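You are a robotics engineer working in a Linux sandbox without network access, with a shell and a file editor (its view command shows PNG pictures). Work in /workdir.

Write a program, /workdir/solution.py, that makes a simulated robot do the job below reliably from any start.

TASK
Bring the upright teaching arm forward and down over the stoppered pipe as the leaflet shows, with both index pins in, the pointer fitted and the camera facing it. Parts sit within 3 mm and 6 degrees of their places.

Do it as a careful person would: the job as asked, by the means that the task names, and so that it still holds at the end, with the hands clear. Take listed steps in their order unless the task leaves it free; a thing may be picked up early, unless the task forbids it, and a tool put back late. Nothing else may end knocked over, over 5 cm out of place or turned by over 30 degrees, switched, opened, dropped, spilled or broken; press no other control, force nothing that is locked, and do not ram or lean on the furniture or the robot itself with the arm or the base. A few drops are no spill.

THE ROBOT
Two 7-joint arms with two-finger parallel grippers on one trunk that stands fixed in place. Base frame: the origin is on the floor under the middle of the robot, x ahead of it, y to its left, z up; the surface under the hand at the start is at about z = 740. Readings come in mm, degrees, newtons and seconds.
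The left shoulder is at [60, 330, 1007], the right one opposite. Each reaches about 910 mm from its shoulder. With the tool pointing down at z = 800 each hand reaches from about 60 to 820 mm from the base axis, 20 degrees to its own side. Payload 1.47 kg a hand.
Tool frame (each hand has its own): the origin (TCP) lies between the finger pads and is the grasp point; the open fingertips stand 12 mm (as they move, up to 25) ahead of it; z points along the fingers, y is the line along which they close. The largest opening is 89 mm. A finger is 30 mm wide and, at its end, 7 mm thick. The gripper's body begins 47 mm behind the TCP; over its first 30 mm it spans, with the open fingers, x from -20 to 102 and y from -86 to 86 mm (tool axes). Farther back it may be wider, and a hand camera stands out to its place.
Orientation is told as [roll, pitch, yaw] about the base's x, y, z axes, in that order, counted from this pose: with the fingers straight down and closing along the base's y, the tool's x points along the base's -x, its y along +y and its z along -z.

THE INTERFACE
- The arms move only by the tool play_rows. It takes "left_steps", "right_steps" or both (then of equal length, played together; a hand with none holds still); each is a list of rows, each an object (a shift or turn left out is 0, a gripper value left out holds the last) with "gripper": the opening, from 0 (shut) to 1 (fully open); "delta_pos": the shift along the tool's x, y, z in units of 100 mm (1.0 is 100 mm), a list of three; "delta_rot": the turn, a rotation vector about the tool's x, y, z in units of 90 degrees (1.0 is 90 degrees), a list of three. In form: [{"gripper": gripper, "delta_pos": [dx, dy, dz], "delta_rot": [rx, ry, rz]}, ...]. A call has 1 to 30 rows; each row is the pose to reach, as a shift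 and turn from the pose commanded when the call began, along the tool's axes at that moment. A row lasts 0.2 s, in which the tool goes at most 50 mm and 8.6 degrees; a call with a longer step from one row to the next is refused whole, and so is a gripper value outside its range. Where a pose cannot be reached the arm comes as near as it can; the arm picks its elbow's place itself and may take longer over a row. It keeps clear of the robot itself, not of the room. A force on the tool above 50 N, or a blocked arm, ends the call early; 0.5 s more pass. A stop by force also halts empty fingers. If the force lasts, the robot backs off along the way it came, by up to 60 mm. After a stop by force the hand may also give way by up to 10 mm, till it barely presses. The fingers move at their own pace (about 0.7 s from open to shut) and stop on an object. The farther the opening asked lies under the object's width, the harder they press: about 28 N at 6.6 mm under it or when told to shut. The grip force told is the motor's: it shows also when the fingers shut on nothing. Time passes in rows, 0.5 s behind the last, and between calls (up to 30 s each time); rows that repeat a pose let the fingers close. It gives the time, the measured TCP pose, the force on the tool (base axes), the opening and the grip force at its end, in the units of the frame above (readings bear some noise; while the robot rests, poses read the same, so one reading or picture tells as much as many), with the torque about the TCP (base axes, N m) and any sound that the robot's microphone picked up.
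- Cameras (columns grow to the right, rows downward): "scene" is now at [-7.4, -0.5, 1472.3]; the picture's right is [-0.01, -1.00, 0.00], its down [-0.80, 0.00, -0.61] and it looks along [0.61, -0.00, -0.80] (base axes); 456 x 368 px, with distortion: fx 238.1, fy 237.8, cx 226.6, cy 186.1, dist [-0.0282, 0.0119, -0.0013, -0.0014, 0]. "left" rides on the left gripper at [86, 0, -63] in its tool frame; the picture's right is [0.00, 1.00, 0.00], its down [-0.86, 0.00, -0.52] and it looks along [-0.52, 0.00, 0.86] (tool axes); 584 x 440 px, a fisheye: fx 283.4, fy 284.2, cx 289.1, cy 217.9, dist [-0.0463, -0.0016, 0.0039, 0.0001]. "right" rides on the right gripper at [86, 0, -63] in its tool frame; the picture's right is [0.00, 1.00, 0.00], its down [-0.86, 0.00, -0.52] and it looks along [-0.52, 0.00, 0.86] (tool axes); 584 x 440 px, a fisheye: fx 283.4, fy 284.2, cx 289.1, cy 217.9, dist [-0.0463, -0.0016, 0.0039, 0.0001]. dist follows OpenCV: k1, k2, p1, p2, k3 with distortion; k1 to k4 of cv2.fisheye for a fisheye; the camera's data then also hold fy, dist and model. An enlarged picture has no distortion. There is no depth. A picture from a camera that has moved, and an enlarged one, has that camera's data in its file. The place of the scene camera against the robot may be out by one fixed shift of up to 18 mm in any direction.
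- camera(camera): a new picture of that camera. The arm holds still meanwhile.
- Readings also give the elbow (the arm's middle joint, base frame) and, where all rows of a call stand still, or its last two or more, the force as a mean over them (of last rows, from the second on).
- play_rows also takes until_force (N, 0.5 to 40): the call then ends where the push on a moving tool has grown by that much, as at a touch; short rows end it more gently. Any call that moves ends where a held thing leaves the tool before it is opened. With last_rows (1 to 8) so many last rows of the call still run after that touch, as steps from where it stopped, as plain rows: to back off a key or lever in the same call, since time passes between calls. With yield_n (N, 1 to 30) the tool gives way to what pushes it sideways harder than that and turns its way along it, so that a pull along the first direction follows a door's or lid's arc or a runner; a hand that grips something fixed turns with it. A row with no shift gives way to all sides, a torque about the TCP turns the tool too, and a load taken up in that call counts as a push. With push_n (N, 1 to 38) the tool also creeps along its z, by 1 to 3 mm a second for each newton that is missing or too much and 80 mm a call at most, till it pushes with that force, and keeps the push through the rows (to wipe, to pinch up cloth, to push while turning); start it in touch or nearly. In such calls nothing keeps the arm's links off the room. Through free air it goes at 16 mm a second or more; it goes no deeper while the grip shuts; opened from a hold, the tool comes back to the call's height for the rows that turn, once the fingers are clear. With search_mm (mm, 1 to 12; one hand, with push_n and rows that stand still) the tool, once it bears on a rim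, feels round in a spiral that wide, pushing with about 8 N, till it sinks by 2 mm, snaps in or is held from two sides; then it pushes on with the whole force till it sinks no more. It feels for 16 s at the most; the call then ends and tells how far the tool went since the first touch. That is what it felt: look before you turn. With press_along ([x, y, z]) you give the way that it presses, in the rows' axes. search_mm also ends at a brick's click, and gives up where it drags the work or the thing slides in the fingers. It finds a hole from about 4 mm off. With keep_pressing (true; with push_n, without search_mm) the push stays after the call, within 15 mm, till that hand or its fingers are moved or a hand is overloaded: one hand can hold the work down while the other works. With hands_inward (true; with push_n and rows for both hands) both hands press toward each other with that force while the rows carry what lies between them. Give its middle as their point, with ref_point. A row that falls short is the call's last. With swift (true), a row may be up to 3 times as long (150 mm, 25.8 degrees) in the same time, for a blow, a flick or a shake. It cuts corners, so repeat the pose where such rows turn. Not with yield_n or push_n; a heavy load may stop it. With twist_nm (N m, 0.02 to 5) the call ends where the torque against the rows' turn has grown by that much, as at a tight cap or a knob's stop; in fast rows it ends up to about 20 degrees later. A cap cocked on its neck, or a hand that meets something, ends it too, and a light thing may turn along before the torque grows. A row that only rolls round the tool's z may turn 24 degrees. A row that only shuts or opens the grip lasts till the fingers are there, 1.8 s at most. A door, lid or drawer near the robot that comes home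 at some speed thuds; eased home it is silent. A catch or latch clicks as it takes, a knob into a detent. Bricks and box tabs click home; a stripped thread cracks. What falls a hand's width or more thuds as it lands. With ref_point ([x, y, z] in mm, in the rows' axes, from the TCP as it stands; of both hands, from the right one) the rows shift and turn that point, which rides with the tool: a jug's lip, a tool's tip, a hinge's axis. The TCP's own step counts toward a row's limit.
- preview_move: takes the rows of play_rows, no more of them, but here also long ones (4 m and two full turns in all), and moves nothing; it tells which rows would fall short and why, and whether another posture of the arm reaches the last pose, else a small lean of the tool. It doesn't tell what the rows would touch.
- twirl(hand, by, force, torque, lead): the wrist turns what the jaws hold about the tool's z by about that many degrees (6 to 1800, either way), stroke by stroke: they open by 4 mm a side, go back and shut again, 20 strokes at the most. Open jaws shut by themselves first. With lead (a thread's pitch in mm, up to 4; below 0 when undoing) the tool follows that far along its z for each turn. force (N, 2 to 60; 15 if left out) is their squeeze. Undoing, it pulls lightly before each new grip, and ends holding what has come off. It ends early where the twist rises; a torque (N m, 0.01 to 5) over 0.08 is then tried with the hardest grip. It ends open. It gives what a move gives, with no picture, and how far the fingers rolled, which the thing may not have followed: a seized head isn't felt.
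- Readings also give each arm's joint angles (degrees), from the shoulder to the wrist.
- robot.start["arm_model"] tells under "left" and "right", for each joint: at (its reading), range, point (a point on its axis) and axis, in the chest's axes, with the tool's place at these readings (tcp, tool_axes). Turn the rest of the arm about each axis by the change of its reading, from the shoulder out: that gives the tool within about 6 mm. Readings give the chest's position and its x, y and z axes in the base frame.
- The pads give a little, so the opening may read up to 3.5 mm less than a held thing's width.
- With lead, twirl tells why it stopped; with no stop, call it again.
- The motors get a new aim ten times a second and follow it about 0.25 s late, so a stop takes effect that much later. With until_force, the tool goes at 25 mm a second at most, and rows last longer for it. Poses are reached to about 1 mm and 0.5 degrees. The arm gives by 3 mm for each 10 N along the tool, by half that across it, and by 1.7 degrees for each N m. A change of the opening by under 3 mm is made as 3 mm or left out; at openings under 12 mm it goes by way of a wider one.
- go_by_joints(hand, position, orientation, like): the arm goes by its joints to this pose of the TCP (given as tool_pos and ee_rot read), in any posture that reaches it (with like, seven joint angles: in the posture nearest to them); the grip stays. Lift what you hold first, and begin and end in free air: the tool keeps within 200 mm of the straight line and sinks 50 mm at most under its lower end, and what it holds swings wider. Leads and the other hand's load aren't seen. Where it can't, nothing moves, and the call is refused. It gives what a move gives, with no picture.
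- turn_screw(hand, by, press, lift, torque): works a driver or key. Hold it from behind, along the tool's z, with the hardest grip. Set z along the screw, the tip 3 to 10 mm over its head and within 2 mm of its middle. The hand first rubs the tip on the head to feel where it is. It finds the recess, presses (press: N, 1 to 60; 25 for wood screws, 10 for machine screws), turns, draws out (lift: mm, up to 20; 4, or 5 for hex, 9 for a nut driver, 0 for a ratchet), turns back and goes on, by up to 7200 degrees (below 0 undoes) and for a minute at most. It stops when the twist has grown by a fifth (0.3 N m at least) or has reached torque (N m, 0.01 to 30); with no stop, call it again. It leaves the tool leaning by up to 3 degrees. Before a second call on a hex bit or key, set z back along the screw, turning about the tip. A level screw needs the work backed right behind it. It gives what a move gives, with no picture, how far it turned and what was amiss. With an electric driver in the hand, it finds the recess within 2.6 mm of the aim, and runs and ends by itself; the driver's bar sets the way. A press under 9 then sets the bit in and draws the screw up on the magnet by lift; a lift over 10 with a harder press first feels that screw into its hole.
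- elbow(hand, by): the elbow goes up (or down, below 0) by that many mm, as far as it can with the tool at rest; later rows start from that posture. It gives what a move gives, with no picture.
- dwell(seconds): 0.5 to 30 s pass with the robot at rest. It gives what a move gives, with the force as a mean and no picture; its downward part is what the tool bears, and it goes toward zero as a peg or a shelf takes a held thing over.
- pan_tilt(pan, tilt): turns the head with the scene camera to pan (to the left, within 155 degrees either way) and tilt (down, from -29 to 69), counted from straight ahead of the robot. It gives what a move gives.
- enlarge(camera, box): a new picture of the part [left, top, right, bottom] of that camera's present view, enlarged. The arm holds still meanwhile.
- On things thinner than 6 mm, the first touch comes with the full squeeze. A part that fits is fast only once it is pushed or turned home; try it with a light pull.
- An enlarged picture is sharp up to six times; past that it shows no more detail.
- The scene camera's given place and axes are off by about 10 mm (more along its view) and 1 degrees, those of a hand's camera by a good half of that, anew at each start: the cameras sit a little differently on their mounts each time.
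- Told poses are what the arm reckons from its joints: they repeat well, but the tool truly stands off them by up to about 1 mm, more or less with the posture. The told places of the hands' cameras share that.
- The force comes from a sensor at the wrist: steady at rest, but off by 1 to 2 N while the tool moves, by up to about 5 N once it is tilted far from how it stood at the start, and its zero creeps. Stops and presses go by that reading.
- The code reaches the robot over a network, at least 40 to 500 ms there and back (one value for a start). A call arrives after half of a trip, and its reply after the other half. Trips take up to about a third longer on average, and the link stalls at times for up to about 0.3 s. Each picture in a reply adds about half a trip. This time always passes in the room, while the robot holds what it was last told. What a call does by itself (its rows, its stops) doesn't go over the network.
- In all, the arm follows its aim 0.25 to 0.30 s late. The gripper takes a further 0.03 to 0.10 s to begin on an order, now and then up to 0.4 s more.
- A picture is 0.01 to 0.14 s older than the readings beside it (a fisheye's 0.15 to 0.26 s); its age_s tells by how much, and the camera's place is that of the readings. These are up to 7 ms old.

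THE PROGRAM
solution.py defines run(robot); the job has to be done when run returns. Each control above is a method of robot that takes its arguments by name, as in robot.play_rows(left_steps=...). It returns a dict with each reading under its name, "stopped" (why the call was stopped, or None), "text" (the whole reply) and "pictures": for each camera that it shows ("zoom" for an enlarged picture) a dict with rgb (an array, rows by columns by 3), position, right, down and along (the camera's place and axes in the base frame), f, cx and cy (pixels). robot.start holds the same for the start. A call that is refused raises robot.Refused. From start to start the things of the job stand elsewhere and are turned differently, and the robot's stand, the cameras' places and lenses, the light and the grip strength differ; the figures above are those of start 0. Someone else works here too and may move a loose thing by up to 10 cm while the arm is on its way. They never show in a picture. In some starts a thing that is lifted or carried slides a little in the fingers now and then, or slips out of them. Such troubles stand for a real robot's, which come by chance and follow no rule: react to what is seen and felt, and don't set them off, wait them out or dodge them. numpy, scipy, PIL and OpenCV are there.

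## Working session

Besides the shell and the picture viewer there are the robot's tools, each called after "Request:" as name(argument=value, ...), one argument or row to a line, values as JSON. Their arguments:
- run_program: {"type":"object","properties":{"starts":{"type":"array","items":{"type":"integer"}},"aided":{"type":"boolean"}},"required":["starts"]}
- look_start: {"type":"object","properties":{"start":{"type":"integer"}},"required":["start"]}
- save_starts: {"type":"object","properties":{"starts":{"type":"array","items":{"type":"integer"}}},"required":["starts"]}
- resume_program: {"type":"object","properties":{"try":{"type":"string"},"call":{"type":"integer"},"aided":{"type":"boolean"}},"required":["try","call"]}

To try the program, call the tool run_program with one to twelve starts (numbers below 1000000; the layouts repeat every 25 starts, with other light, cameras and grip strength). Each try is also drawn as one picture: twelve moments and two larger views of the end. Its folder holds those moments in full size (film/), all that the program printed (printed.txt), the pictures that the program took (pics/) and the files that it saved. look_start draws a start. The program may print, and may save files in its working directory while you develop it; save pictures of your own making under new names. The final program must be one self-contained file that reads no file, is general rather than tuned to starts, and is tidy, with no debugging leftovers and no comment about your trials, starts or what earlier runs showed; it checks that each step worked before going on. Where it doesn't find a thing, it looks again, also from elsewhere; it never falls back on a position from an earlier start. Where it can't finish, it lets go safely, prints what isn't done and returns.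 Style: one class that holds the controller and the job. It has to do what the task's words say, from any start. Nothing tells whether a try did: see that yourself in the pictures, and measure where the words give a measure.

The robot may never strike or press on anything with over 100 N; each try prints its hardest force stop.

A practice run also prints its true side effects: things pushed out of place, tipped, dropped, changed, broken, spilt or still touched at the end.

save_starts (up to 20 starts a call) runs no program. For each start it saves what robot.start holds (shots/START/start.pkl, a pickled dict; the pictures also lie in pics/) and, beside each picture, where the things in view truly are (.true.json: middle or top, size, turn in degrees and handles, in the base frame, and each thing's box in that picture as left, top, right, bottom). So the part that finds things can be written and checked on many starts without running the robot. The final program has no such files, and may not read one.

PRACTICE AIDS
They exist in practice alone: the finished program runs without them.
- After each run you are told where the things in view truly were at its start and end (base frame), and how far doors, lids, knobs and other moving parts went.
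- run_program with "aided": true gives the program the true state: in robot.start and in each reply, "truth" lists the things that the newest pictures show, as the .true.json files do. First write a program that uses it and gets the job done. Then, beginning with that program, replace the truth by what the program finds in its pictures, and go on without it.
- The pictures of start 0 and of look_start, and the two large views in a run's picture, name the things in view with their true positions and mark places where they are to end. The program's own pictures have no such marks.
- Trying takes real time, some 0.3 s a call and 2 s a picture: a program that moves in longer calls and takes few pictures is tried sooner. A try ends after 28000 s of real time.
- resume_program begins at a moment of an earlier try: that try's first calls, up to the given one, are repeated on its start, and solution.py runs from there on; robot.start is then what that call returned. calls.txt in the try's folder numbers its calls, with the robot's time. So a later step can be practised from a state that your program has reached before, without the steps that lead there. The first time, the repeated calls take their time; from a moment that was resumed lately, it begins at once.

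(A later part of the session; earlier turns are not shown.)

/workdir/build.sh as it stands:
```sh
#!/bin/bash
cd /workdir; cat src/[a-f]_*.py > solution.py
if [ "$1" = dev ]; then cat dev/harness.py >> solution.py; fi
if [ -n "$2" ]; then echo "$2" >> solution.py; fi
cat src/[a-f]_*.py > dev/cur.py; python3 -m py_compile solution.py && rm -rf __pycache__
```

```bash
cd /workdir && cat src/a_head.py src/f_job.py
```

```text
"""Sets up the teaching arm as its leaflet shows.

Order of work: pipe, stopper, upper arm, forearm, wrist, two index pins, pointer, mast camera.
Things are found by fitting their outlines to the hand cameras' pictures, and every route is
played through on a model of the arm before it is driven. Lengths are mm, angles degrees.
"""
from collections import Counter, namedtuple
from functools import lru_cache
from itertools import product

import cv2
import numpy as np
from numpy.linalg import inv, norm
from scipy.optimize import least_squares
from scipy.spatial import ConvexHull
from scipy.spatial.transform import Rotation

# ---------------------------------------------------------------------------------- geometry

X, Y, Z = EYE = np.eye(3)


def turn(axis, angle):
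    """Rotation matrix about a unit axis."""
    x, y, z = axis
    k = np.array([[0, -z, y], [z, 0, -x], [-y, x, 0]])
    a = np.radians(angle)
    return EYE + np.sin(a) * k + (1 - np.cos(a)) * k @ k


def pose(place=(0, 0, 0), axes=EYE):
    """4 x 4 transform."""
    t = np.eye(4)
    t[:3, :3], t[:3, 3] = axes, place
    return t


def nudge(six):
    """Transform of a shift and a rotation vector."""
    angle = norm(six[3:6])
    return pose(six[:3], turn(six[3:6] / angle, angle) if angle else EYE)


def bearings(axes):
    """Roll, pitch and yaw of a rotation matrix."""
    yaw = np.degrees(np.arctan2(axes[1, 0], axes[0, 0]))
    rest = turn(Z, -yaw) @ axes
    roll, pitch = np.degrees(np.arctan2((-rest[1, 2], -rest[2, 0]), (rest[1, 1], rest[0, 0])))
    return [float(roll), float(pitch), float(yaw)]


def apply(t, points):
    return np.asarray(points, float) @ t[:3, :3].T + t[:3, 3]


def unit(vector):
    return vector / norm(vector)


def angle_between(a, b):
    return np.degrees(np.arccos(np.clip(a @ b, -1, 1)))


def apart(a, b):
    """Distance and angle between two poses."""
    cosine = (np.trace(a[:3, :3].T @ b[:3, :3]) - 1) / 2
    return norm(a[:3, 3] - b[:3, 3]), np.degrees(np.arccos(np.clip(cosine, -1, 1)))


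def sweep(a, b, step=40.0):
    """Evenly spaced poses from a (left out) to b."""
    shift = b[:3, 3] - a[:3, 3]
    spin = Rotation.from_matrix(a[:3, :3].T @ b[:3, :3]).as_rotvec(degrees=True)
    count = int(max(norm(shift) / step, norm(spin) / 8)) + 1
    return [pose(share * shift) @ a @ nudge(np.r_[0, 0, 0, share * spin])
            for share in np.arange(1, count + 1) / count]


def box(xs, ys, zs):
    return np.array(list(product(xs, ys, zs)), float)


def drum(radius, ends, axis=2, at=(0, 0), sides=20):
    """Corners of a prism along a coordinate axis; with one end, of a flat disc."""
    a = np.arange(sides) * 2 * np.pi / sides
    rims = [np.insert(np.c_[at[0] + r * np.cos(a), at[1] + r * np.sin(a)], axis, end, axis=1)
            for r, end in zip(np.broadcast_to(radius, len(ends)), ends)]
    return np.vstack(rims)


def chamfered(radius, low, high, cut, sides=20):
    """Corners of a prism along z with its rims cut."""
    return drum((radius - cut, radius, radius, radius - cut), (low, low + cut, high - cut, high), sides=sides)


def moved(t, shapes):
    """A shape is the corners of a convex body and its colour; one with no colour only hides."""
    return [(apply(t, corners), colour) for corners, colour in shapes]


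def solid(corners):
    """Face planes and bounds of a convex body; None for a flat one."""
    if len(corners) < 6 or np.linalg.svd(corners - corners.mean(0), compute_uv=False)[2] < 1e-6:
        return None
    return np.unique(ConvexHull(corners).equations.round(5), axis=0), corners.min(0), corners.max(0)


def solids(shapes):
    return [body for body in (solid(corners) for corners, _ in shapes) if body]


def skin(corners, gap):
    """Points spread over the faces of an eight-cornered body."""
    cell = corners.reshape(2, 2, 2, 3)
    counts = [int(norm(np.diff(cell, axis=k), axis=-1).max() / gap) + 2 for k in range(3)]
    grid = box(*(np.linspace(0, 1, n) for n in counts))
    grid = grid[((grid == 0) | (grid == 1)).any(1)]
    u, v, w = (np.c_[1 - share, share] for share in grid.T)
    return np.einsum('ni,nj,nk,ijkc->nc', u, v, w, cell)


def clearance(points, bodies, most=40.0):
    """Least distance from the points to the bodies, counted up to a limit."""
    points = points.reshape(-1, 3)
    first, last = points.min(0), points.max(0)
    for faces, low, high in bodies:
        if (first < high + most).all() and (last > low - most).all():
            near = points[((points > low - most) & (points < high + most)).all(1)]
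            if len(near):
                most = max(0, min(most, (near @ faces[:, :3].T + faces[:, 3]).max(1).min()))
    return most


def hidden(origin, points, body, margin=0.5, short=4.0):
    """Which of the points lie behind a body, seen from the origin."""
    faces, low, high = body
    lengths = norm(points - origin, axis=1)
    rays = (points - origin) / lengths[:, None]
    middle = (low + high) / 2 - origin
    near = middle @ middle - (rays @ middle) ** 2 < (norm(high - low) / 2 + margin) ** 2
    slope = rays[near] @ faces[:, :3].T
    cut = (margin - faces[:, :3] @ origin - faces[:, 3]) / np.where(abs(slope) < 1e-9, 1e-9, slope)
    enter = np.where(slope <= -1e-9, cut, 0).max(1, initial=0)
    leave = np.where(slope > -1e-9, cut, np.inf).min(1, initial=np.inf)
    near[near] = enter < np.minimum(leave, lengths[near] - short)
    return near


    # ------------------------------------------------------------------------ picking things up

    def find(self, name):
        """The place of a loose part. If none is known, looks under the hand and then round the bench."""
        kind, _, side = SEATS[name]
        below = apply(inv(self.kit), self.tool(self.hand)[:3, 3]) * (1, 1, 0)
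        spots = [(x, y, 0) for y in (-170, 60, -400, 290) for x in (-200, 60)]
        looks = [(hand, spot, heading, 20, 400) for headings in ((5, -5), (70, -70)) for spot in spots
                 for hand, heading in zip(HANDS, headings) if (spot[1] > -100) == (hand == 'left')]
        looks.sort(key=lambda look: look[0] != self.hand)
        for look in [(self.hand, below, heading, 25, 300) for heading in (0, 70, -70)] + looks:
            if any(old[1] == kind for old in self.loose):
                break
            self.use(look[0])
            if self.look_from(*look[1:]):
                self.survey(self.snap())
        found = [old for old in self.loose if old[1] == kind]
        if not found:
            self.phantoms = []
            raise RuntimeError(f'the {kind} was not found')
        return max(found, key=lambda old: old[0] + old[2][1, 3] / (700 if side == 'left' else -700))[2]

    def grasps(self, hand, kind, place, bodies):
        """The grasps that have room, each with its opening, the handiest first."""
        axis, options = place[:3, 2], []
        if kind == 'camera':
            lines = [min(place[:3, :2].T, key=lambda line: abs(line[2]) - 0.3 * (line @ place[:3, 0]))]
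        elif abs(axis[2]) > 0.9:
            lines = [turn(Z, yaw) @ Y for yaw in range(0, 180, 15 if axis[2] > 0 else 30)]
        else:
            skews = (0, 28, -28, 52, -52) if kind in ('pin', 'pointer') else (0,)
            lines = [turn(Z, skew) @ np.cross(Z, axis) for skew in skews]
            lines += [axis] * bool(abs(axis[2]) < 0.2 and kind != 'pointer')
        ready = abs(axis[2]) < 0.9 if kind == 'pin' else axis[2] > 0.9  # it need not be tipped on the way
        tilts = (0, 7, -7, 15, -15, 35, -35, 55, -55) if ready else (20, -20, 40, -40, 0, 60, -60)
        shafts = [shape for shape in PARTS[kind]['shapes'] if shape[1] == 'plain']
        bodies = bodies + solids(moved(place, shafts))
        for line, sign, tilt in product(lines, (1, -1), tilts):
            across = sign * unit(line * (1, 1, 0))
            for play, aside, offset in FITTINGS.get(kind, SNUG):
                tool = grasp_of(kind, place, across, tilt, aside, offset)
                held = inv(tool) @ place
                if (ready and any(offset) or not sound(kind, held)
                        or self.spare(hand, pose(Z * 55) @ tool) < 0):
                    continue
                opening = girth(kind, held) + play
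                room = self.leeway([tool @ pose((0, 0, -back)) for back in (0, 30, 65)], opening, bodies)
                if room > 4:
                    cost = 4 * max(12 - room, 0) + 60 / play + abs(aside) + norm(offset) / 2
                    cost += apart(self.aim[hand], tool)[1] / 20 + abs(tilt) * (2 if ready else 0.1)
                    cost += 60 * abs(across @ axis) + 60 * by_shaft(kind, held) + 140 * askew(held)
                    if kind == 'pointer' and not ready:  # its tip is seen best if it points ahead
                        cost += angle_between(held[:3, 2], -Z) / 2
                    options.append((cost, ((across, tilt, aside, offset), opening)))
                    if room >= 12:
                        break
        return [grasp for _, grasp in sorted(options, key=lambda option: option[0])]

    def plan_pick(self, name, place):
        """A hand, a grasp, an opening and a route, or None; if it can be, the grasp also suits the seat."""
        kind, _, first = SEATS[name]
        hands, grasps = (first, HANDS[first == 'left']), {}
        for rest, hand in product([None] + rests_of(kind), hands):
            bodies, around = self.obstacles(hand, place), self.obstacles(hand)
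            if hand not in grasps:
                grasps[hand] = dict(enumerate(self.grasps(hand, kind, place, bodies)))
            for index, (grasp, opening) in list(grasps[hand].items()):
                tool = grasp_of(kind, place, *grasp)
                held, lifted = inv(tool) @ place, pose(Z * 55) @ tool
                goals = [tool @ pose((0, 0, -65)), tool, lifted]
                if not self.postures(hand, goals, around):
                    del grasps[hand][index]
                    continue
                placings = self.placings(hand, name, held, lifted, bodies, rest)
                points = self.hull(max(opening, self.state[hand + '_opening']))
                route = placings and self.route(hand, self.joints(hand), goals, points, around)
                if route is None:
                    del grasps[hand][index]
                elif route and self.plan_placing(hand, route[2], kind, held, placings, bodies):
                    return hand, grasp, opening, route
        return None

    def examine(self, kind, place, pictures, lean=0.5):
        """Fits a loose part to close pictures, as it was thought to be and in the other ways it may rest.

        Gives its place and the share of its outline that bears this out.
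        """
        middle = middle_of(kind, place)
        guesses = [guess for picture in pictures for _, sort, guess in self.detect(picture)
                   if sort == kind and norm(middle_of(kind, guess) - middle) < 35]
        things = []
        for guess in guesses + [place]:
            spin = 0 if abs(guess[2, 2]) > 0.99 and kind != 'camera' else 10
            frame, play = pose(middle_of(kind, guess)), lean + (kind == 'pointer')
            spread = (5, 5, 0.4 * lean, play, play, spin)
            things += [(kind, frame @ pose(axes=turn(Z, yaw)) @ inv(frame) @ guess, frame, spread)
                       for yaw in ((0, -spin, spin, 180) if spin else (0,))]
        fits = (self.refine(pictures, [thing], reaches=(7, 4, 2, 1)) for thing in things)
        found = best_fit((fit for fit in fits if self.possible(kind, fit.places[0])), 0.85)
        if found is None:
            return place, 0
        seen = found.places[0]
        if kind == 'camera' and reversed_camera(pictures, seen):
            seen = seen @ pose(axes=turn(Z, 180))
        if kind == 'pipe' and seen[:3, 2] @ place[:3, 2] < -0.5:  # its two ends are alike
            seen = seen @ pose((0, 0, 36), turn(X, 180))
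        return seen, found.shares[0]

    def study(self, kind, place):
        """Looks at a doubtful part from several sides. Gives its place, or None if it is not there."""
        middle, wide, close = middle_of(kind, place), [], []
        spot = apply(inv(self.kit), middle)
        self.use('left' if middle[1] > -100 else 'right')
        sides = (0, 55), (70, 30), (-70, 30), (0, 30), (140, 20), (-140, 20), (40, 55)
        for distance, side in product((200, 320), sides):
            if len(close) < 3 and self.look_from(spot, *side, distance):
                wide.append(self.snap())
                close += self.zoom((middle, 140))
        place, share = self.examine(kind, place, close, 12)
        self.phantoms += [middle] * bool(share < 0.35)
        self.forget(middle)
        self.survey(*wide)
        if share < 0.35:
            return None
        self.forget(middle_of(kind, place))
        self.loose.append((1, kind, place))
        return place

    def take(self, name, grasp, opening, place):
        """Feels its way to a grasp and shuts the fingers on the part. Tells whether it has it."""
        kind, hover, held = SEATS[name][0], self.aim[self.hand], inv(grasp) @ place
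        self.slide(grasp @ pose((0, 0, -45)))
        if self.slide(grasp, 4, until_force=6) or not self.close_on(girth(kind, held), 13 * askew(held)):
            self.set_fingers(opening)
            self.slide(hover)
            return False
        self.name, self.kind, self.source = name, kind, place
        self.held = inv(self.tool(self.hand)) @ place
        return True

    def fetch(self, name):
        """Finds a part, looks at it again from just above, and picks it up."""
        kind, studied = SEATS[name][0], None
        for _ in range(8):
            place = self.find(name)
            plan = self.plan_pick(name, place)
            if plan is None and place is studied:
                self.forget(middle_of(kind, place))
                raise RuntimeError(f'the {kind} lies out of reach')
            if plan is None:
                self.park()
                studied = self.study(kind, place)
                continue
            hand, (across, *manner), opening, route = plan
            self.use(hand)
            self.travel(route, opening)
            middle = middle_of(kind, place)
            seen, share = self.examine(kind, place, self.zoom((middle, 130)))
            if share < 0.55:
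                if place is not studied:
                    studied = self.study(kind, place)
                    continue
                seen = place
            self.forget(middle)
            self.loose.append((0.9, kind, seen))
            twist = apart(seen, place)[1] if kind == 'camera' else angle_between(seen[:3, 2], place[:3, 2])
            if norm(middle_of(kind, seen) - middle) > 15 or twist > 20:
                continue
            if kind == 'camera' or abs(seen[2, 2]) < 0.9:
                across = unit(spin_of(seen @ inv(place)) @ across)
            grasp = grasp_of(kind, seen, across, *manner)
            if self.leeway([grasp], opening, self.obstacles(hand, seen)) < 2:
< truncated lines 321-483 >
...n gaps:
                goal = seat @ pose((0, 0, min(depth + gap, off[2, 3])), spin)
                self.slide(goal @ inv(self.held) @ pose(X * aside * last), gap / 2)
        return seat

    def threaded(self):
        """Whether a picture shows the held pointer so far down its tube that it will slide home by itself."""
        seat = self.sight('pointer')
        if seat is None:
            return False
        off = self.in_hand(seat)
        return off[2, 3] + propped(self.kit, self.angles) < 65 and off[2, 2] > 0.99

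    def feed(self, name, short=0):
        """Feeds the held part straight into its seat and lets go.

        Pins and pointer have tapered tips and are only pushed; the rest feel for the hole if they catch.
        """
        (kind, depth, _), seat = SEATS[name], self.line_up(name)
        out = seat[:3, 2]

        def gap():
            return self.in_hand(seat)[2, 3]

        self.fitted[name] = pose((0, 0, short))
        try:
            if kind == 'pointer':
                self.shift(out * (short + 2.5 - gap()), 2.5, until_force=3)
            else:
                self.shift(out * (short + 0.3 - gap()), 1.5, until_force=6 if kind == 'pin' else 4)
                if gap() > 3.5 and kind != 'pin':
                    self.drive([self.aim[self.hand]] * 4, push_n=6, search_mm=3,
                               press_along=(-self.held[:3, 2]).tolist())
            if not (self.threaded() if kind == 'pointer' else gap() < short + 3.5):
                self.shift(out * (depth + 22 - gap()), 5)
                del self.fitted[name]
                self.misses[name] += 1
                raise RuntimeError(f'the {name} did not go in')
            self.fitted[name], self.held = pose((0, 0, gap()), spin_of(self.in_hand(seat))), None
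        finally:
            if self.held is None:
                self.set_fingers(self.opening() + 9)
                self.shift(out * 20, 8)
                self.shift(out * 30)

    def inspect(self, name):
        """Looks how a part sits in its seat, if need be from other sides too.

        Gives the seat as seen, or None if the part is not there.
        """
        (kind, depth, _), sign = SEATS[name], 1 if self.hand == 'left' else -1
        seat, expected = seat_of(name, self.kit, self.angles), self.fitted[name]
        middle = middle_of(kind, seat @ expected)
        spread = (0.5, 0.5, 3, 3, 3, 20) if kind == 'pin' else (0.6, 0.6, 2, 1.2, 1.2, 4 * (kind == 'camera'))
        guesses = [expected] + [pose((0, 0, gap), spin_of(expected)) for gap in range(0, depth - 3, 5)]
        for view in (None, (10 * sign, 50, 200), (45 * sign, 35, 200)):
            if view and not self.look_from(apply(inv(self.kit), middle), *view):
                continue
            pictures, frame = self.zoom((middle, 110)), seat @ pose((0, 0, depth - 6))
            things = [(kind, seat @ guess, frame, spread) for guess in guesses]
            fits = (self.refine(pictures, [thing], KIT_PLAY, but=[name]) for thing in things)
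            found = best_fit(fits, 0.7, 0.1)
            if found.shares[0] > 0.5:
                seen = seat_of(name, found.kit, found.angles)
                self.fitted[name], self.angles = inv(seen) @ found.places[0], found.angles
                if kind != 'camera' or not reversed_camera(pictures, found.places[0]):
                    return seen
                self.loose.append((1, kind, found.places[0] @ pose(axes=turn(Z, 180))))
                break
        print(f'The {name} is not in its seat as it should be.')
        del self.fitted[name]
        return None

    def return_to(self, name, grips, openings):
        """Brings a hand to behind a part that is not home, for the handiest of some poses against its seat.

        Gives that pose.
        """
        kind, seat = SEATS[name][0], seat_of(name, self.kit, self.angles)
        behind = seat @ pose(misfit(kind, self.fitted[name]) + 45 * Z)
        for hand in (self.hand, HANDS[self.hand == 'left']):
            bodies, options = self.obstacles(hand, name), []
            for grip in grips:
                room = min(self.leeway([seat @ grip], opening, bodies) for opening in openings)
                if room > 3:
                    cost = 8 * max(14 - room, 0) + apart(self.aim[hand], behind @ grip)[1] / 5
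                    options.append((cost, grip))
            points, around = self.hull(max(*openings, self.state[hand + '_opening'])), self.obstacles(hand)
            for _, grip in sorted(options, key=lambda option: option[0])[:12]:
                route = self.route(hand, self.joints(hand), [behind @ grip, seat @ grip], points, around)
                if route:
                    self.use(hand)
                    self.travel(route)
                    return grip
        raise RuntimeError(f'the {name} cannot be reached in its seat')

    def press(self, name):
        """Pushes a pin home with the side of the shut fingers, rising so as to lift its drooping knob."""
        side = pose((0, -18, 71), np.c_[Z, X, Y])
        grip = self.return_to(name, [pose(axes=turn(Z, spin)) @ side for spin in range(0, 360, 10)], [0])
        seat = self.inspect(name)
        if seat is not None:
            out, home, gap = seat[:3, 2], seat @ grip, self.fitted[name][2, 3] + 4
            self.set_fingers(0)
            self.slide(pose((out - 0.4 * Z) * gap) @ home, 6, until_force=6)
            if self.slide(pose(-out) @ home, 1.5, until_force=min(5 + 4 * self.misses[name], 13)):
                self.misses[name] += 1
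            self.fitted[name] = pose(axes=spin_of(self.fitted[name]))
            self.shift(out * 45, 8)
            self.set_fingers(35)

    def reseat(self, name):
        """Takes hold of a part that is not home, from behind, and feeds it in."""
        kind, depth, _ = SEATS[name]
        width, (along, inset) = girth(kind, pose(axes=turn(Z, 90))), PARTS[kind]['grip']
        grips = [pose((0, 0, fingertip(width) + along - inset), turn(Z, spin) @ DOWN) @ pose((aside, 0, 0))
                 for aside, spin in product((0, 6), range(90, 450, 180 if kind == 'camera' else 10))]
        grip = self.return_to(name, grips, (width + 8, width + 18))
        self.set_fingers(width + 18)
        seat = self.inspect(name)
        if seat is None:
            return
        off = self.fitted[name]
        entered = off[2, 3] < depth - 3
        place = seat @ pose(misfit(kind, off) * (Z if entered else 1))
        if not self.take(name, place @ grip, width + 18, place):
            raise RuntimeError(f'the fingers missed the {name}')
        del self.fitted[name]
        if not entered:
            self.shift(seat[:3, 2] * 20, 5)
        self.feed(name)

    def check_fall(self, name):
        """Looks whether a part that slipped out close to its seat has fallen into it."""
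        lost, self.lost, self.phantoms = self.lost, None, []
        if norm((lost - seat_of(name, self.kit, self.angles))[:2, 3]) < 60:
            self.fitted[name] = pose((0, 0, SEATS[name][1] / 2))
            if name == 'pointer':  # its weight may have turned the joints
                self.true_up()
            self.inspect(name)

    def install(self, name):
        """Fits a part, from wherever it is now, and sees that it is home."""
        if self.lost is not None:
            self.check_fall(name)
        for tolerance in (1.8, 1.8, 2.3, 2.8, 3.3):
            if name not in self.fitted:
                self.feed(name, self.bring(name))
            if self.inspect(name) is not None:
                self.loose = [old for old in self.loose if old[1] in self.wanted()]
                off = self.fitted[name]
                x, y, gap = misfit(SEATS[name][0], off)
                if gap < tolerance and np.hypot(x, y) < 3 and angle_between(off[:3, 2], Z) < 3 + tolerance:
                    return
                (self.press if SEATS[name][0] == 'pin' else self.reseat)(name)
        raise RuntimeError(f'the {name} does not stay in its seat')

    # ------------------------------------------------------------------- setting the kit's joints

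    def measure(self):
        """Reads the kit's joint angles from the front, searching if they are not as expected."""
        self.use('right')
        self.look_from((0, -90, 135), 0, 80, 230)
        spots = [(frame[:3, 3], 120) for frame in link_frames(self.kit, self.angles)]
        pictures, expected = [self.snap()] + self.zoom(*spots), self.angles
        changes = [step * sign * axis for step in range(6, 80, 7) for sign in (-1, 1) for axis in EYE]
        for guess in expected + np.array([(0, 0, 0), (2, 2, 0), *changes]):
            if (guess > -12).all() and (guess < (57, 97, 97)).all():
                self.angles = guess
                _, self.angles, _, shares = self.refine(
                    pictures, kit_spread=(1, 1, 1, 0.1, 0.1, 0.1, 3, 3, 5), reaches=(8, 5, 3, 1.5, 0.8))
                if shares[1:].min() > 0.4:
                    return
        self.angles = expected
        raise RuntimeError("the teaching arm's joints could not be read")

    def aims(self):
        """The angles to set now; the arm gives a little as the pins and the pointer go in."""
        return ANGLES - SETTLING * ('pointer' not in self.fitted)

    def swing(self, joint):
        """Takes a link by its sides and turns it to the leaflet's angle."""
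        self.use('right')
        hand, aims = self.hand, self.aims()
        wanted = np.where(np.arange(3) <= joint, aims + self.lead * EYE[joint], self.angles)
        # Always ending the same way round makes the lag repeat; a pinned joint has little play for that.
        run_up = np.where(EYE[joint], ANGLES - ((3, 3, 4) if 'shoulder pin' in self.fitted else 5), wanted)
        stages = np.vstack([np.linspace(self.angles, run_up, int(abs(run_up - self.angles).max() / 2.5) + 2),
                            np.linspace(run_up, wanted, 3)[1:]])
        depth, radii, width = ((-3, (75,), 40), (32, (64, 58), 31.5), (0, (17,), 24))[joint]
        opening, options = width + 16, []
        checks = [(link_frames(self.kit, a)[joint], self.obstacles(hand, angles=a))
                  for a in np.linspace(self.angles, wanted, 3)]
        for radius, roll, tilt in product(radii, (0, 180), (0, -10, 10, -20, 20)):
            grip = pose((depth, 0, radius), turn(X, roll) @ turn(Y, tilt - 90) @ DOWN) @ pose((0, 0, -17))
            room = min(self.leeway([link @ grip, link @ grip @ pose((0, 0, -50))], opening, bodies)
                       for link, bodies in checks)
            if room > 3:
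                options.append((abs(tilt) + 4 * max(12 - room, 0) + roll / 20, grip))
        for _, grip in sorted(options, key=lambda option: option[0]):
            arc = [link_frames(self.kit, a)[joint] @ grip for a in stages]
            hover, away = arc[0] @ pose((0, 0, -60)), arc[-1] @ pose((0, 0, -95))
            route = self.route(hand, self.joints(hand), [hover, *arc[::3], arc[-1], away],
                               self.hull(max(opening, self.opening())), checks[0][1])
            if route:
                break
        else:
            raise RuntimeError(f'the {JOINTS[joint]} is out of reach')
        self.travel(route, opening)
        if self.slide(arc[0], 5, until_force=6) or not self.close_on(width):
            self.set_fingers(opening)
            self.slide(hover)
            self.measure()
            raise RuntimeError(f'the fingers missed the {JOINTS[joint]}')
        stopped = self.drive(arc[1:] + arc[-1:] * 2, until_force=15)
        self.angles = stages[np.argmin([apart(t, self.tool(hand))[1] for t in arc])] if stopped else wanted
        self.set_fingers(width + 6)
        self.set_fingers(opening)
        self.shift(self.aim[hand][:3, 2] * -95)
        self.measure()
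        if not stopped:
            self.lead[joint] = np.clip(self.lead[joint] + 0.9 * (aims - self.angles)[joint], -2, 2)

    def flaw(self, angles):
        """How far these angles, and with them the pointer's ends, are from the aims: up to 1 will do."""
        ends, aimed = (apply(link_frames(self.kit, a)[2], [(0, 0, -30), (0, 0, 70)])
                       for a in (angles, self.aims()))
        return max(*abs(angles - self.aims()) / (0.8, 1, 1.8), *norm(ends - aimed, axis=1) / (1.8, 2.6))

    def true_up(self, allowed=1):
        """Corrects the joint that matters most, till the arm stands as the leaflet says."""
        self.measure()
        for leniency in (1, 1, 1, 1, 1.2, 1.2, 1.5, 1.5, 2):
            if self.flaw(self.angles) < max(allowed, leniency):
                return
            gains = [self.flaw(np.where(axis, self.aims(), self.angles)) for axis in EYE]
            far = np.flatnonzero(abs(self.angles - self.aims()) > 1.8)
            self.swing(far[0] if len(far) else np.argmin(gains))
        raise RuntimeError("the teaching arm's joints do not stay at their angles")

    # ------------------------------------------------------------------------------- the job

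    def prepare(self):
        for hand in HANDS:
            self.hand = hand
            self.go_by_joints(PARKED[hand], EASY_JOINTS)
        self.hand = None
        self.find_kit()
        self.calibrate()

    def persist(self, step, *arguments):
        """Does a step, trying again from what is then seen if it goes wrong."""
        for _ in range(5):
            try:
                return step(*arguments)
            except self.troubles as trouble:
                print(f'Trying again: {trouble}.')
        return step(*arguments)

    def steps(self):
        """The name, the method and the arguments of each step, in the leaflet's order."""
        steps = [('finding the kit', self.prepare)]
        steps += [(name, self.install, name) for name in ('pipe', 'stopper')]
        steps += [(name, self.swing, joint) for joint, name in enumerate(JOINTS)]
        steps += [('joint angles', self.true_up)]
        steps += [(name, self.install, name) for name in ('shoulder pin', 'elbow pin')]
        steps += [('joint angles', self.true_up), ('pointer', self.install, 'pointer')]
        steps += [('joint angles', self.true_up), ('camera', self.install, 'camera')]
        return steps + [('last look at the joint angles', self.true_up, 1.5)]

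    def work(self):
        steps = self.steps()
        try:
            while steps:
                self.persist(*steps[0][1:])
                steps.pop(0)
            print('The teaching arm is set up.')
        except self.troubles as trouble:
            print(f'Giving up: {trouble}. Not done: {", ".join(step[0] for step in steps)}.')
        self.stand_back()

    def stand_back(self):
        """Puts down what is still held and takes the hand clear."""
        try:
            if self.held is not None:
                self.put_down()
            self.park()
        except self.troubles as trouble:
            print(f'The hand could not be taken clear: {trouble}.')


def run(robot):
    TeachingArmJob(robot).work()
```

```bash
cd /workdir && export OMP_NUM_THREADS=1; (timeout 570 python3 dev/sim.py 1 2 > /tmp/new4.txt 2>&1); cut -c1-200 /tmp/new4.txt
```

```text
0/1 21s cpu3 n260 pipe:l0 ^56 stop:l-7 ^271 shou:l0 ^96 elbo:l0 ^148 short12.5 poin:r0 ^167 came:r0 ^22 down came:r-20 ^121 down came:r0 ^75 | OK 
1/1 18s cpu2 n246 pipe:l0 ^54 stop:l0 ^116 shou:l0 ^96 elbo:l0 ^148 short12.5 poin:r0 ^167 came:r-20 ^196 down came:r0 ^75 | OK 
2/1 22s cpu4 n243 pipe:l0 ^83 stop:l0at ^72 shou:l0 ^96 elbo:l0 ^147 short12.5 poin:r0 ^167 came:r40 ^121 down came:r0 ^75 | OK 
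3/1 17s cpu2 n233 pipe:l0 ^62 stop:l7 ^110 shou:l0 ^96 elbo:l0 ^147 short12.5 poin:r0 ^167 came:r0 ^62 | OK 
4/1 26s cpu5 n261 pipe:l0 ^81 stop:l0 ^69 shou:l0 ^96 elbo:l0 ^148 short12.5 poin:r0 ^167 came:r0t ^66 down came:r40 ^121 down came:r0 ^75 | OK 
5/1 22s cpu4 n237 pipe:l0 ^122 stop:l7 ^106 shou:l7 ^96 short11 elbo:l0 ^147 short12.5 poin:r0 ^167 came:r-7 ^67 | OK 
6/1 18s cpu2 n245 pipe:l0 ^54 stop:l0 ^69 shou:l0 ^96 elbo:l0 ^148 short12.5 poin:r0 ^167 came:r40 ^89 down came:r0 ^75 | OK 
7/1 19s cpu2 n236 pipe:l7 ^47 stop:l7 ^69 shou:l0 ^96 elbo:l0 ^147 short12.5 poin:r0 ^167 came:r40 ^84 down came:r0 ^75 | OK 
8/1 18s cpu2 n245 pipe:l0 ^58 stop:l0 ^69 shou:l0 ^96 elbo:l0 ^148 short12.5 poin:r0 ^167 came:r-20 ^121 down came:r0 ^75 | OK 
9/1 22s cpu2 n249 pipe:l0 ^110 stop:l-7 ^268 shou:l0 ^96 elbo:l0 ^147 short12.5 poin:r0 ^167 came:r-20 ^121 down came:r0 ^75 | OK 
10/1 20s cpu2 n251 pipe:l0 ^54 stop:l0 ^69 shou:l0 ^96 elbo:l0 ^148 short12.5 poin:r0 ^167 came:l40 ^121 down came:r0 ^75 | OK 
11/1 18s cpu3 n234 pipe:l0 ^41 stop:l0 ^73 shou:l0t ^96 elbo:l0 ^148 short12.5 poin:r0 ^167 came:r0 ^65 | OK 
0/2 21s cpu3 n249 pipe:l0 ^76 stop:l0 ^76 shou:l0 ^96 elbo:l0 ^148 short12.5 poin:r0 ^167 came:l-20 ^121 down came:r0 ^75 | OK 
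1/2 22s cpu3 n248 pipe:l0 ^54 stop:l0 ^116 shou:l0 ^96 elbo:l0 ^148 short12.5 poin:r0 ^167 came:r-20 ^183 down came:r0 ^75 | OK 
2/2 24s cpu5 n244 pipe:l0 ^110 stop:l0at ^116 shou:l0 ^96 elbo:l0 ^147 short12.5 poin:r0 ^167 came:r40 ^57 down came:r0 ^75 | OK 
3/2 18s cpu2 n229 pipe:l0 ^66 stop:l7 ^116 shou:l0 ^96 elbo:l0 ^147 short12.5 poin:r0 ^167 came:r0 ^77 | OK 
4/2 19s cpu3 n245 pipe:l-7a ^83 stop:l0 ^69 shou:l0 ^96 elbo:l0 ^148 short12.5 poin:r0 ^167 came:r-20 ^70 down came:r0 ^75 | OK 
5/2 20s cpu2 n240 pipe:l0 ^56 stop:l7 ^75 shou:l0 ^96 elbo:l0 ^147 short12.5 poin:r0 ^167 came:r0 ^22 down came:r0 ^76 | OK 
6/2 19s cpu2 n241 pipe:l0 ^54 stop:l0 ^69 shou:l0 ^96 elbo:l0 ^148 short12.5 poin:r0 ^167 came:r40 ^89 down came:r0 ^75 | OK 
7/2 19s cpu2 n239 pipe:l0 ^55 stop:l7 ^69 shou:l0 ^96 elbo:l0 ^147 short12.5 poin:r0 ^167 came:r40 ^121 down came:r0 ^75 | OK 
8/2 17s cpu2 n239 pipe:l0 ^45 stop:l0 ^69 shou:l0 ^96 elbo:l0 ^148 short12.5 poin:r0 ^167 came:r40 ^121 down came:r0 ^75 | OK 
9/2 19s cpu2 n244 pipe:l0 ^61 stop:l7 ^76 shou:l0 ^96 elbo:l0 ^147 short12.5 poin:r0 ^167 came:r-20 ^121 down came:r0 ^75 | OK 
10/2 19s cpu2 n247 pipe:l0 ^48 stop:l0 ^116 shou:l0 ^96 elbo:l0 ^148 short12.5 poin:r0 ^167 came:l-20 ^121 down came:r0 ^75 | OK 
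11/2 16s cpu2 n231 pipe:l7 ^69 stop:l0 ^116 shou:l0 ^96 elbo:l0 ^148 short12.5 poin:r0 ^167 came:r0 ^61 | OK 
```

```bash
cd /workdir && sed -n 168,340p src/f_job.py
```

```text
                continue
            if kind == 'camera' or abs(seen[2, 2]) < 0.9:
                across = unit(spin_of(seen @ inv(place)) @ across)
            grasp = grasp_of(kind, seen, across, *manner)
            if self.leeway([grasp], opening, self.obstacles(hand, seen)) < 2:
                continue
            if self.take(name, grasp, opening, seen):
                self.forget(middle_of(kind, seen))
                self.shift(Z * 55, 8)
                return
            print(f'The fingers missed the {kind}.')
            studied = self.study(kind, seen)
        raise RuntimeError(f'the {kind} could not be picked up')

    # ------------------------------------------------------------------------ putting things in

    def free_spot(self, bodies):
        """A spot on the bench in front of the kit, with room all round and within both hands' reach."""
        spots = apply(self.kit, box((-160, -200, -240), range(-400, 120, 40), (0,)))
        bodies = [body for body in bodies if body[2][2] > self.kit[2, 3]]
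        return max(spots, key=lambda spot: clearance(spot + Z * 10, bodies, 110) - abs(spot[1]) / 8)

    def placings(self, hand, name, held, start, bodies, rest):
        """Poses for a held part that leave the hand room: in its seat or, given a rest, so on the bench.

        Each comes with the way out of it, its depth, and how far short of it the hand has to let go.
        """
        (kind, depth, side), seat = SEATS[name], seat_of(name, self.kit, self.angles)
        if rest is None:
            spins = () if makeshift(kind, held) else range(0, 360, 360 if kind == 'camera' else 15)
            targets, out = [seat @ pose(axes=turn(Z, spin)) for spin in spins], seat[:3, 2]
        else:
            spot, depth, out = self.free_spot(bodies), 0, Z
            if kind != 'camera':  # a round part may roll till the hand is uppermost
                up = (start @ held)[2] if askew(held) else -held[2]
                roll = np.arctan2(rest[2, 1], rest[2, 0]) - np.arctan2(up[1], up[0])
                rest = rest @ pose(axes=turn(Z, np.degrees(roll)))
            targets = [pose(spot, turn(Z, yaw)) @ rest for yaw in range(0, 360, 15)]
        options, handy = [], seat[:3, 2] if kind == 'pin' else Y if side == 'left' else -Y
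        for target in targets:
            tool = target @ inv(held)
            overlook = ((tool @ self.eye[hand])[:3, 3] - target[:3, 3]) @ out - depth
            spare, lean = self.spare(hand, pose(out * 50) @ tool), angle_between(tool[:3, 2], -Z)
            if spare < 0 or (lean > 96 or overlook < 25 if rest is None else lean > 72):
                continue
            for short in SHORTS.get(kind, (0,)) if rest is None else (0,):
                room = self.leeway([pose(out * d) @ tool for d in (short, short + 25)],
                                   girth(kind, held) + 8, bodies)
                if room > (3.5 if self.held is None else 3):
                    cost = (4 * max(14 - room, 0) + apart(start, tool)[1] / 10 + lean + 6 * short
                            + angle_between(target[:3, 2], handy) / 2 + max(120 - spare, 0) / 6)
                    options.append((cost, (target, out, depth, short)))
                    break
        return [placing for _, placing in sorted(options, key=lambda option: option[0])]

    def plan_placing(self, hand, joints, kind, held, placings, bodies):
        """The first placing that the arm can reach, and the route to just before it; or None."""
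        points = self.hull(girth(kind, held), kind, held)
        for target, out, depth, short in placings[:12]:
            tool = target @ inv(held)
            retreat = (out if depth else -tool[:3, 2]) * 50
            goals = [pose(out * (depth + 22)) @ tool, tool, pose(retreat) @ tool]
            route = self.route(hand, joints, goals, points, bodies, laden=True)
            if route:
                return (target, short), route
        return None

    def carry(self, rests):
        """Takes the held part to just before its seat or, given rests, over a place to put it down.

        Gives its goal and how far short of that the hand has to let go, or None.
        """
        hand, bodies = self.hand, self.obstacles(self.hand)
        choices = [self.placings(hand, self.name, self.held, self.aim[hand], bodies, rest)
                   for rest in rests or [None]]
        for placings in choices + [[(self.source, Z, 25, 0)]] * bool(rests):
            plan = self.plan_placing(hand, self.joints(hand), self.kind, self.held, placings, bodies)
            if plan:
                self.travel(plan[1])
                return plan[0]
        return None

    def sight(self, name=None, fine=False):
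        """Measures how the part sits in the fingers and, in the same picture, where its seat is.

        Only clear slips are believed, unless the look is a fine one.
        Gives that seat, or None if no seat is named or the part is not made out.
        """
        kind, tool = self.kind, self.tool(self.hand)
        wide, narrow = spreads = np.array([(3, 1.5, 3, 1, 6, 1.5), (0.7, 1.5, 0.5, 1, 1.5, 1)])
        if kind == 'pin':  # its six-sided knob is held by two corners or by two flats
            roll = np.degrees(np.arctan2(self.held[1, 1], self.held[1, 0])) + 30 * (self.opening() < 17.3)
            self.held = self.held @ pose(axes=turn(Z, roll))
            spreads[:, 3 + np.argmax(abs(self.held[:3, 2]))] = 15
        if kind == 'pointer':  # its tip, which tells of a swivel, shows well only over the tube's mouth
            narrow[4] = 0.5
        place = tool @ self.held
        frame = pose(middle_of(kind, place), tool[:3, :3])
        spots, others = [(frame[:3, 3] + place[:3, 3]) / 2], []
        if name:
            spots.append(apply(seat_of(name, self.kit, self.angles), (0, 0, SEATS[name][1])))
        if name == 'stopper':
            pipe = seat_of('pipe', self.kit, self.angles)
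            others = [('pipe', pipe, pipe, (1.5, 1.5, 0.3, 0, 0, 0))]
        pictures = self.zoom((np.mean(spots, axis=0), 80 + norm(spots[0] - spots[-1])))

        def fit(slip, spread):
            thing = kind, frame @ nudge(np.array(slip)) @ inv(frame) @ place, frame, spread
            if name == 'pointer':
                return self.refine(pictures, [thing], KIT_PUSHED, (8, 5, 3, 1.5, 0.8), but=[name])
            return self.refine(pictures, [thing] + others, KIT_PLAY if name else KIT_FIXED,
                               but=[other[0] for other in others])

        found = best_fit((fit(slip, wide) for slip in SLIPS), 0.62)
        if found.shares[0] < 0.4:
            return None
        if not fine and angle_between(found.places[0][:3, 2], place[:3, 2]) < 4:
            slide = apply(inv(frame), middle_of(kind, found.places[0]))
            found = fit((*slide * (norm(slide) > 2.5), 0, 0, 0), narrow)
        self.held, self.angles = inv(tool) @ found.places[0], found.angles
        if name:
            return found.places[1] @ pose((0, 0, 28)) if others else seat_of(name, found.kit, found.angles)
        return None

    def put_down(self):
        """Stands the held part on a free spot of the bench, or else back where it was taken."""
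        kind, placing = self.kind, self.carry(rests_of(self.kind))
        if placing is None:
            raise RuntimeError(f'there is nowhere to put the {kind}')
        self.sight()
        spin = EYE if kind == 'camera' else spin_of(self.in_hand(placing[0]))
        tool = placing[0] @ pose(axes=spin) @ inv(self.held)
        if not self.slide(pose(Z * 6) @ tool, 5, until_force=5):
            self.slide(pose(Z * -4) @ tool, 0.8, until_force=2.5)
        self.held = None
        self.set_fingers(self.opening() + 5)
        self.set_fingers(self.opening() + 20)
        self.shift(tool[:3, 2] * -65, 10)
        self.loose.append((1, kind, placing[0]))

    def bring(self, name):
        """Gets a part to just before its seat. Gives how far short of home the hand has to let go."""
        for _ in range(4):
            if self.held is None:
                self.fetch(name)
            placing = self.carry(None)
            if placing:
                return placing[1]
            self.put_down()
        raise RuntimeError(f'no grip on the {name} reaches its seat')

    def in_hand(self, seat):
        """The held part's pose against a seat."""
        return inv(seat) @ self.tool(self.hand) @ self.held

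    def line_up(self, name):
        """Brings the held part in line with its seat, no deeper than just short of it. Gives the seat."""
        depth, aside = SEATS[name][1], 0
        if name == 'pointer':  # after a miss it is tried nearer and farther, which the camera tells worst
            depth, aside = depth - propped(self.kit, self.angles), (0, 2.8, -2.8)[self.misses[name] % 3]
        for last, gaps in ((False, (12,)), (True, (9, 3))):
            seat = self.sight(name, last and name == 'pointer')
            if seat is None:
                self.put_down()
                raise RuntimeError(f'the {name} could not be made out in the fingers')
            off = self.in_hand(seat)
            spin = EYE if name == 'camera' else spin_of(off)
            for gap in gaps:
                goal = seat @ pose((0, 0, min(depth + gap, off[2, 3])), spin)
                self.slide(goal @ inv(self.held) @ pose(X * aside * last), gap / 2)
        return seat

    def threaded(self):
```

```bash
cd /workdir && cp -r src dev/src_v8 && ./build.sh dev && cat dev/sm.sh
```

```text
#!/bin/bash
# sm.sh RUN [FROM] [TO]: compact summary (no moves, last fit of each picture set only)
f=$(ls /workdir/runs/$1*/log.txt | head -1)
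awk -v a="${2:-STEP}" -v b="$3" 'index($0,a){on=1} b!="" && on && index($0,b){exit} on' $f | grep -vE "^  #.*(op [0-9.]+ J \[[^]]*\] (dJ[0-9]+)? *$)" | sed -E 's/ +/ /g; s/\[ /[/g; s/ J \[[^]]*\]//; s/array//g; s/[()]//g; s/\.0\b//g; s/stopped in row ([0-9]+) [a-z ]+: the force on the tool changed.*/TOUCH\1/; s/.until_force.: /uf/; s/, / /g; s/\.( |\])/\1/g; s/-0( |\])/0\1/g' | awk '{k=$2 $3} /^ fit/{ if (k!=pk && p!="") print p; p=$0; pk=k; next} {if(p!="")print p; p=""; pk=""; print} END{if(p!="")print p}' | cut -c1-${4:-170}
```

Request:
run_program(
  starts=[275,276,278,284,291,266],
  aided=true,
)

```text
start 275: the program ran to its end; ended at 645 s after 366 calls; force stops 0; side effects: none; picture: runs/055_start275/film.png
truly, at the start (base frame, mm): index pin middle [465.0, 4.0, 748.0], turned -79.0 degrees; index pin middle [504.0, -114.0, 748.0], turned -91.0 degrees; practice pipe middle [535.0, 235.0, 758.0], turned 150.0 degrees; pipe stopper middle [761.0, 150.0, 748.0], turned -145.0 degrees; mast camera middle [401.0, -145.0, 752.0], turned -157.0 degrees; teach pointer middle [659.0, -262.0, 797.0], turned -83.0 degrees; teaching wrist middle [627.0, 110.0, 1039.0], turned to -0.0 degrees (shut -10.0, open 95.0); teaching forearm middle [657.0, 110.0, 973.0], turned to -0.0 degrees (shut -10.0, open 95.0); teaching upper arm middle [628.0, 110.0, 896.0], turned to -0.0 degrees (shut -10.0, open 55.0)
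truly, at the end (base frame, mm): index pin middle [600.0, 90.0, 844.0], turned -90.0 degrees; index pin middle [634.0, 11.0, 895.0], turned -90.0 degrees; practice pipe middle [623.0, -55.0, 770.0], turned 171.0 degrees; pipe stopper middle [623.0, -55.0, 788.0], turned -154.0 degrees; mast camera middle [668.0, -104.0, 787.0], turned -90.0 degrees; teach pointer middle [623.0, -56.0, 854.0], turned -78.0 degrees
truly, parts that move: teaching wrist turns from -10 (shut) to 95 (open) degrees: -0 at the start, -0.1 to 70.4 on the way, 70.4 at the end; teaching forearm turns from -10 (shut) to 95 (open) degrees: -0 at the start, -0 to 69.3 on the way, 69.2 at the end; teaching upper arm turns from -10 (shut) to 55 (open) degrees: -0 at the start, -0 to 40.3 on the way, 40.3 at the end
The fingers missed the camera.
The teaching arm is set up.
real 342s, robot 645s, 366 calls

start 276: the program ran to its end; ended at 531 s after 321 calls; force stops 0; side effects: none; picture: runs/055_start276/film.png
truly, at the start (base frame, mm): index pin middle [474.0, 78.0, 748.0], turned -52.0 degrees; index pin middle [462.0, -7.0, 748.0], turned -89.0 degrees; practice pipe middle [462.0, 191.0, 758.0], turned 160.0 degrees; pipe stopper middle [663.0, 287.0, 748.0], turned 131.0 degrees; mast camera middle [605.0, -164.0, 752.0], turned 142.0 degrees; teach pointer middle [439.0, -132.0, 797.0], turned -125.0 degrees; teaching wrist middle [627.0, 160.0, 1039.0], turned to -0.0 degrees (shut -10.0, open 95.0); teaching forearm middle [657.0, 160.0, 973.0], turned to -0.0 degrees (shut -10.0, open 95.0); teaching upper arm middle [628.0, 160.0, 896.0], turned to -0.0 degrees (shut -10.0, open 55.0); tool holder middle [466.0, -151.0, 754.0], turned -125.0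 degrees
truly, at the end (base frame, mm): index pin middle [634.0, 60.0, 894.0], turned -90.0 degrees; index pin middle [601.0, 141.0, 845.0], turned -90.0 degrees; practice pipe middle [623.0, -4.0, 770.0], turned 175.0 degrees; pipe stopper middle [623.0, -4.0, 788.0], turned 131.0 degrees; mast camera middle [668.0, -54.0, 787.0], turned -90.0 degrees; teach pointer middle [623.0, -6.0, 853.0], turned -125.0 degrees; yellow hose plug middle [468.0, -509.0, 747.0], turned 90.0 degrees
truly, parts that move: teaching wrist turns from -10 (shut) to 95 (open) degrees: -0 at the start, -0 to 70.2 on the way, 70.1 at the end; teaching forearm turns from -10 (shut) to 95 (open) degrees: -0 at the start, -0 to 69.6 on the way, 69.5 at the end; teaching upper arm turns from -10 (shut) to 55 (open) degrees: -0 at the start, -0 to 40.6 on the way, 40.6 at the end
The teaching arm is set up.
real 305s, robot 531s, 321 calls

start 278: the program ran to its end; ended at 503 s after 330 calls; force stops 0; side effects: none; picture: runs/055_start278/film.png
truly, at the start (base frame, mm): index pin middle [459.0, 42.0, 748.0], turned -119.0 degrees; index pin middle [475.0, -83.0, 748.0], turned -70.0 degrees; practice pipe middle [370.0, 104.0, 758.0], turned 161.0 degrees; pipe stopper middle [594.0, 295.0, 748.0], turned 26.0 degrees; mast camera middle [409.0, -151.0, 775.0], turned -79.0 degrees; teach pointer middle [514.0, -317.0, 797.0], turned -65.0 degrees; teaching wrist middle [627.0, 60.0, 1039.0], turned to -0.0 degrees (shut -10.0, open 95.0); teaching forearm middle [657.0, 60.0, 973.0], turned to -0.0 degrees (shut -10.0, open 95.0); teaching upper arm middle [628.0, 60.0, 896.0], turned to -0.0 degrees (shut -10.0, open 55.0); tool holder middle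 [545.0, -303.0, 754.0], turned -65.0 degrees
truly, at the end (base frame, mm): index pin middle [601.0, 40.0, 845.0], turned -90.0 degrees; index pin middle [634.0, -40.0, 895.0], turned -90.0 degrees; practice pipe middle [624.0, -105.0, 770.0], turned 177.0 degrees; pipe stopper middle [623.0, -105.0, 788.0], turned -64.0 degrees; mast camera middle [668.0, -154.0, 787.0], turned -89.0 degrees; teach pointer middle [623.0, -105.0, 852.0], turned -64.0 degrees
truly, parts that move: teaching wrist turns from -10 (shut) to 95 (open) degrees: -0 at the start, -0 to 69.9 on the way, 69.8 at the end; teaching forearm turns from -10 (shut) to 95 (open) degrees: -0 at the start, -0 to 70.3 on the way, 70.3 at the end; teaching upper arm turns from -10 (shut) to 55 (open) degrees: -0 at the start, -0 to 40.6 on the way, 40.3 at the end
The teaching arm is set up.
real 311s, robot 502s, 330 calls

start 284: the program ran to its end; ended at 562 s after 346 calls; force stops 0; side effects: none; picture: runs/055_start284/film.png
truly, at the start (base frame, mm): index pin middle [443.0, -36.0, 748.0], turned -111.0 degrees; index pin middle [460.0, 37.0, 748.0], turned -62.0 degrees; practice pipe middle [617.0, 221.0, 758.0], turned -75.0 degrees; pipe stopper middle [674.0, 174.0, 748.0], turned 9.0 degrees; mast camera middle [677.0, -274.0, 752.0], turned 43.0 degrees; teach pointer middle [524.0, -294.0, 797.0], turned -68.0 degrees; teaching wrist middle [627.0, 60.0, 1039.0], turned to -0.0 degrees (shut -10.0, open 95.0); teaching forearm middle [657.0, 60.0, 973.0], turned to -0.0 degrees (shut -10.0, open 95.0); teaching upper arm middle [628.0, 60.0, 896.0], turned to -0.0 degrees (shut -10.0, open 55.0); tool holder middle [555.0, -282.0, 754.0], turned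 -68.0 degrees
truly, at the end (base frame, mm): index pin middle [634.0, -39.0, 896.0], turned -90.0 degrees; index pin middle [600.0, 40.0, 844.0], turned -90.0 degrees; practice pipe middle [623.0, -106.0, 770.0], turned -102.0 degrees; pipe stopper middle [623.0, -106.0, 788.0], turned 8.0 degrees; mast camera middle [668.0, -154.0, 787.0], turned -90.0 degrees; teach pointer middle [623.0, -105.0, 854.0], turned -63.0 degrees
truly, parts that move: teaching wrist turns from -10 (shut) to 95 (open) degrees: -0 at the start, -0.1 to 70.3 on the way, 70.3 at the end; teaching forearm turns from -10 (shut) to 95 (open) degrees: -0 at the start, -0 to 69.9 on the way, 69.9 at the end; teaching upper arm turns from -10 (shut) to 55 (open) degrees: -0 at the start, -0 to 40 on the way, 40 at the end
The teaching arm is set up.
real 336s, robot 562s, 346 calls

start 291: the program ran to its end; ended at 599 s after 346 calls; force stops 0; side effects: none; picture: runs/055_start291/film.png
truly, at the start (base frame, mm): index pin middle [573.0, 197.0, 748.0], turned -85.0 degrees; index pin middle [470.0, -87.0, 748.0], turned -69.0 degrees; practice pipe middle [714.0, -27.0, 758.0], turned 57.0 degrees; pipe stopper middle [464.0, 7.0, 748.0], turned -46.0 degrees; mast camera middle [537.0, -216.0, 752.0], turned 86.0 degrees; teach pointer middle [654.0, -194.0, 797.0], turned -86.0 degrees; teaching wrist middle [627.0, 110.0, 1039.0], turned to -0.0 degrees (shut -10.0, open 95.0); teaching forearm middle [657.0, 110.0, 973.0], turned to -0.0 degrees (shut -10.0, open 95.0); teaching upper arm middle [628.0, 110.0, 896.0], turned to -0.0 degrees (shut -10.0, open 55.0)
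truly, at the end (base frame, mm): index pin middle [600.0, 91.0, 845.0], turned -90.0 degrees; index pin middle [634.0, 11.0, 896.0], turned -90.0 degrees; practice pipe middle [622.0, -55.0, 770.0], turned 58.0 degrees; pipe stopper middle [622.0, -55.0, 788.0], turned -46.0 degrees; mast camera middle [668.0, -104.0, 787.0], turned -90.0 degrees; teach pointer middle [623.0, -55.0, 854.0], turned -83.0 degrees
truly, parts that move: teaching wrist turns from -10 (shut) to 95 (open) degrees: -0 at the start, -0.1 to 70.4 on the way, 70.4 at the end; teaching forearm turns from -10 (shut) to 95 (open) degrees: -0 at the start, -0 to 69.9 on the way, 69.9 at the end; teaching upper arm turns from -10 (shut) to 55 (open) degrees: -0 at the start, -0 to 40.5 on the way, 40 at the end
The teaching arm is set up.
real 310s, robot 599s, 346 calls

start 266: the program ran to its end; ended at 543 s after 323 calls; force stops 0; side effects: none; picture: runs/055_start266/film.png
truly, at the start (base frame, mm): index pin middle [573.0, 197.0, 748.0], turned -85.0 degrees; index pin middle [470.0, -88.0, 748.0], turned -70.0 degrees; practice pipe middle [714.0, -27.0, 758.0], turned 57.0 degrees; pipe stopper middle [464.0, 6.0, 748.0], turned -46.0 degrees; mast camera middle [537.0, -216.0, 752.0], turned 86.0 degrees; teach pointer middle [654.0, -194.0, 797.0], turned -86.0 degrees; teaching wrist middle [627.0, 110.0, 1039.0], turned to -0.0 degrees (shut -10.0, open 95.0); teaching forearm middle [657.0, 110.0, 973.0], turned to -0.0 degrees (shut -10.0, open 95.0); teaching upper arm middle [628.0, 110.0, 896.0], turned to -0.0 degrees (shut -10.0, open 55.0); tool holder middle [688.0, -192.0, 754.0], turned -86.0 degrees
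truly, at the end (base frame, mm): index pin middle [600.0, 90.0, 845.0], turned -90.0 degrees; index pin middle [634.0, 10.0, 895.0], turned -90.0 degrees; practice pipe middle [622.0, -56.0, 770.0], turned 57.0 degrees; pipe stopper middle [623.0, -56.0, 788.0], turned -46.0 degrees; mast camera middle [668.0, -104.0, 787.0], turned -89.0 degrees; teach pointer middle [623.0, -55.0, 852.0], turned -81.0 degrees
truly, parts that move: teaching wrist turns from -10 (shut) to 95 (open) degrees: -0 at the start, -0 to 69.7 on the way, 69.7 at the end; teaching forearm turns from -10 (shut) to 95 (open) degrees: -0 at the start, -0 to 70.2 on the way, 70.2 at the end; teaching upper arm turns from -10 (shut) to 55 (open) degrees: -0 at the start, -0 to 40.4 on the way, 40.4 at the end
The teaching arm is set up.
real 308s, robot 543s, 323 calls
```

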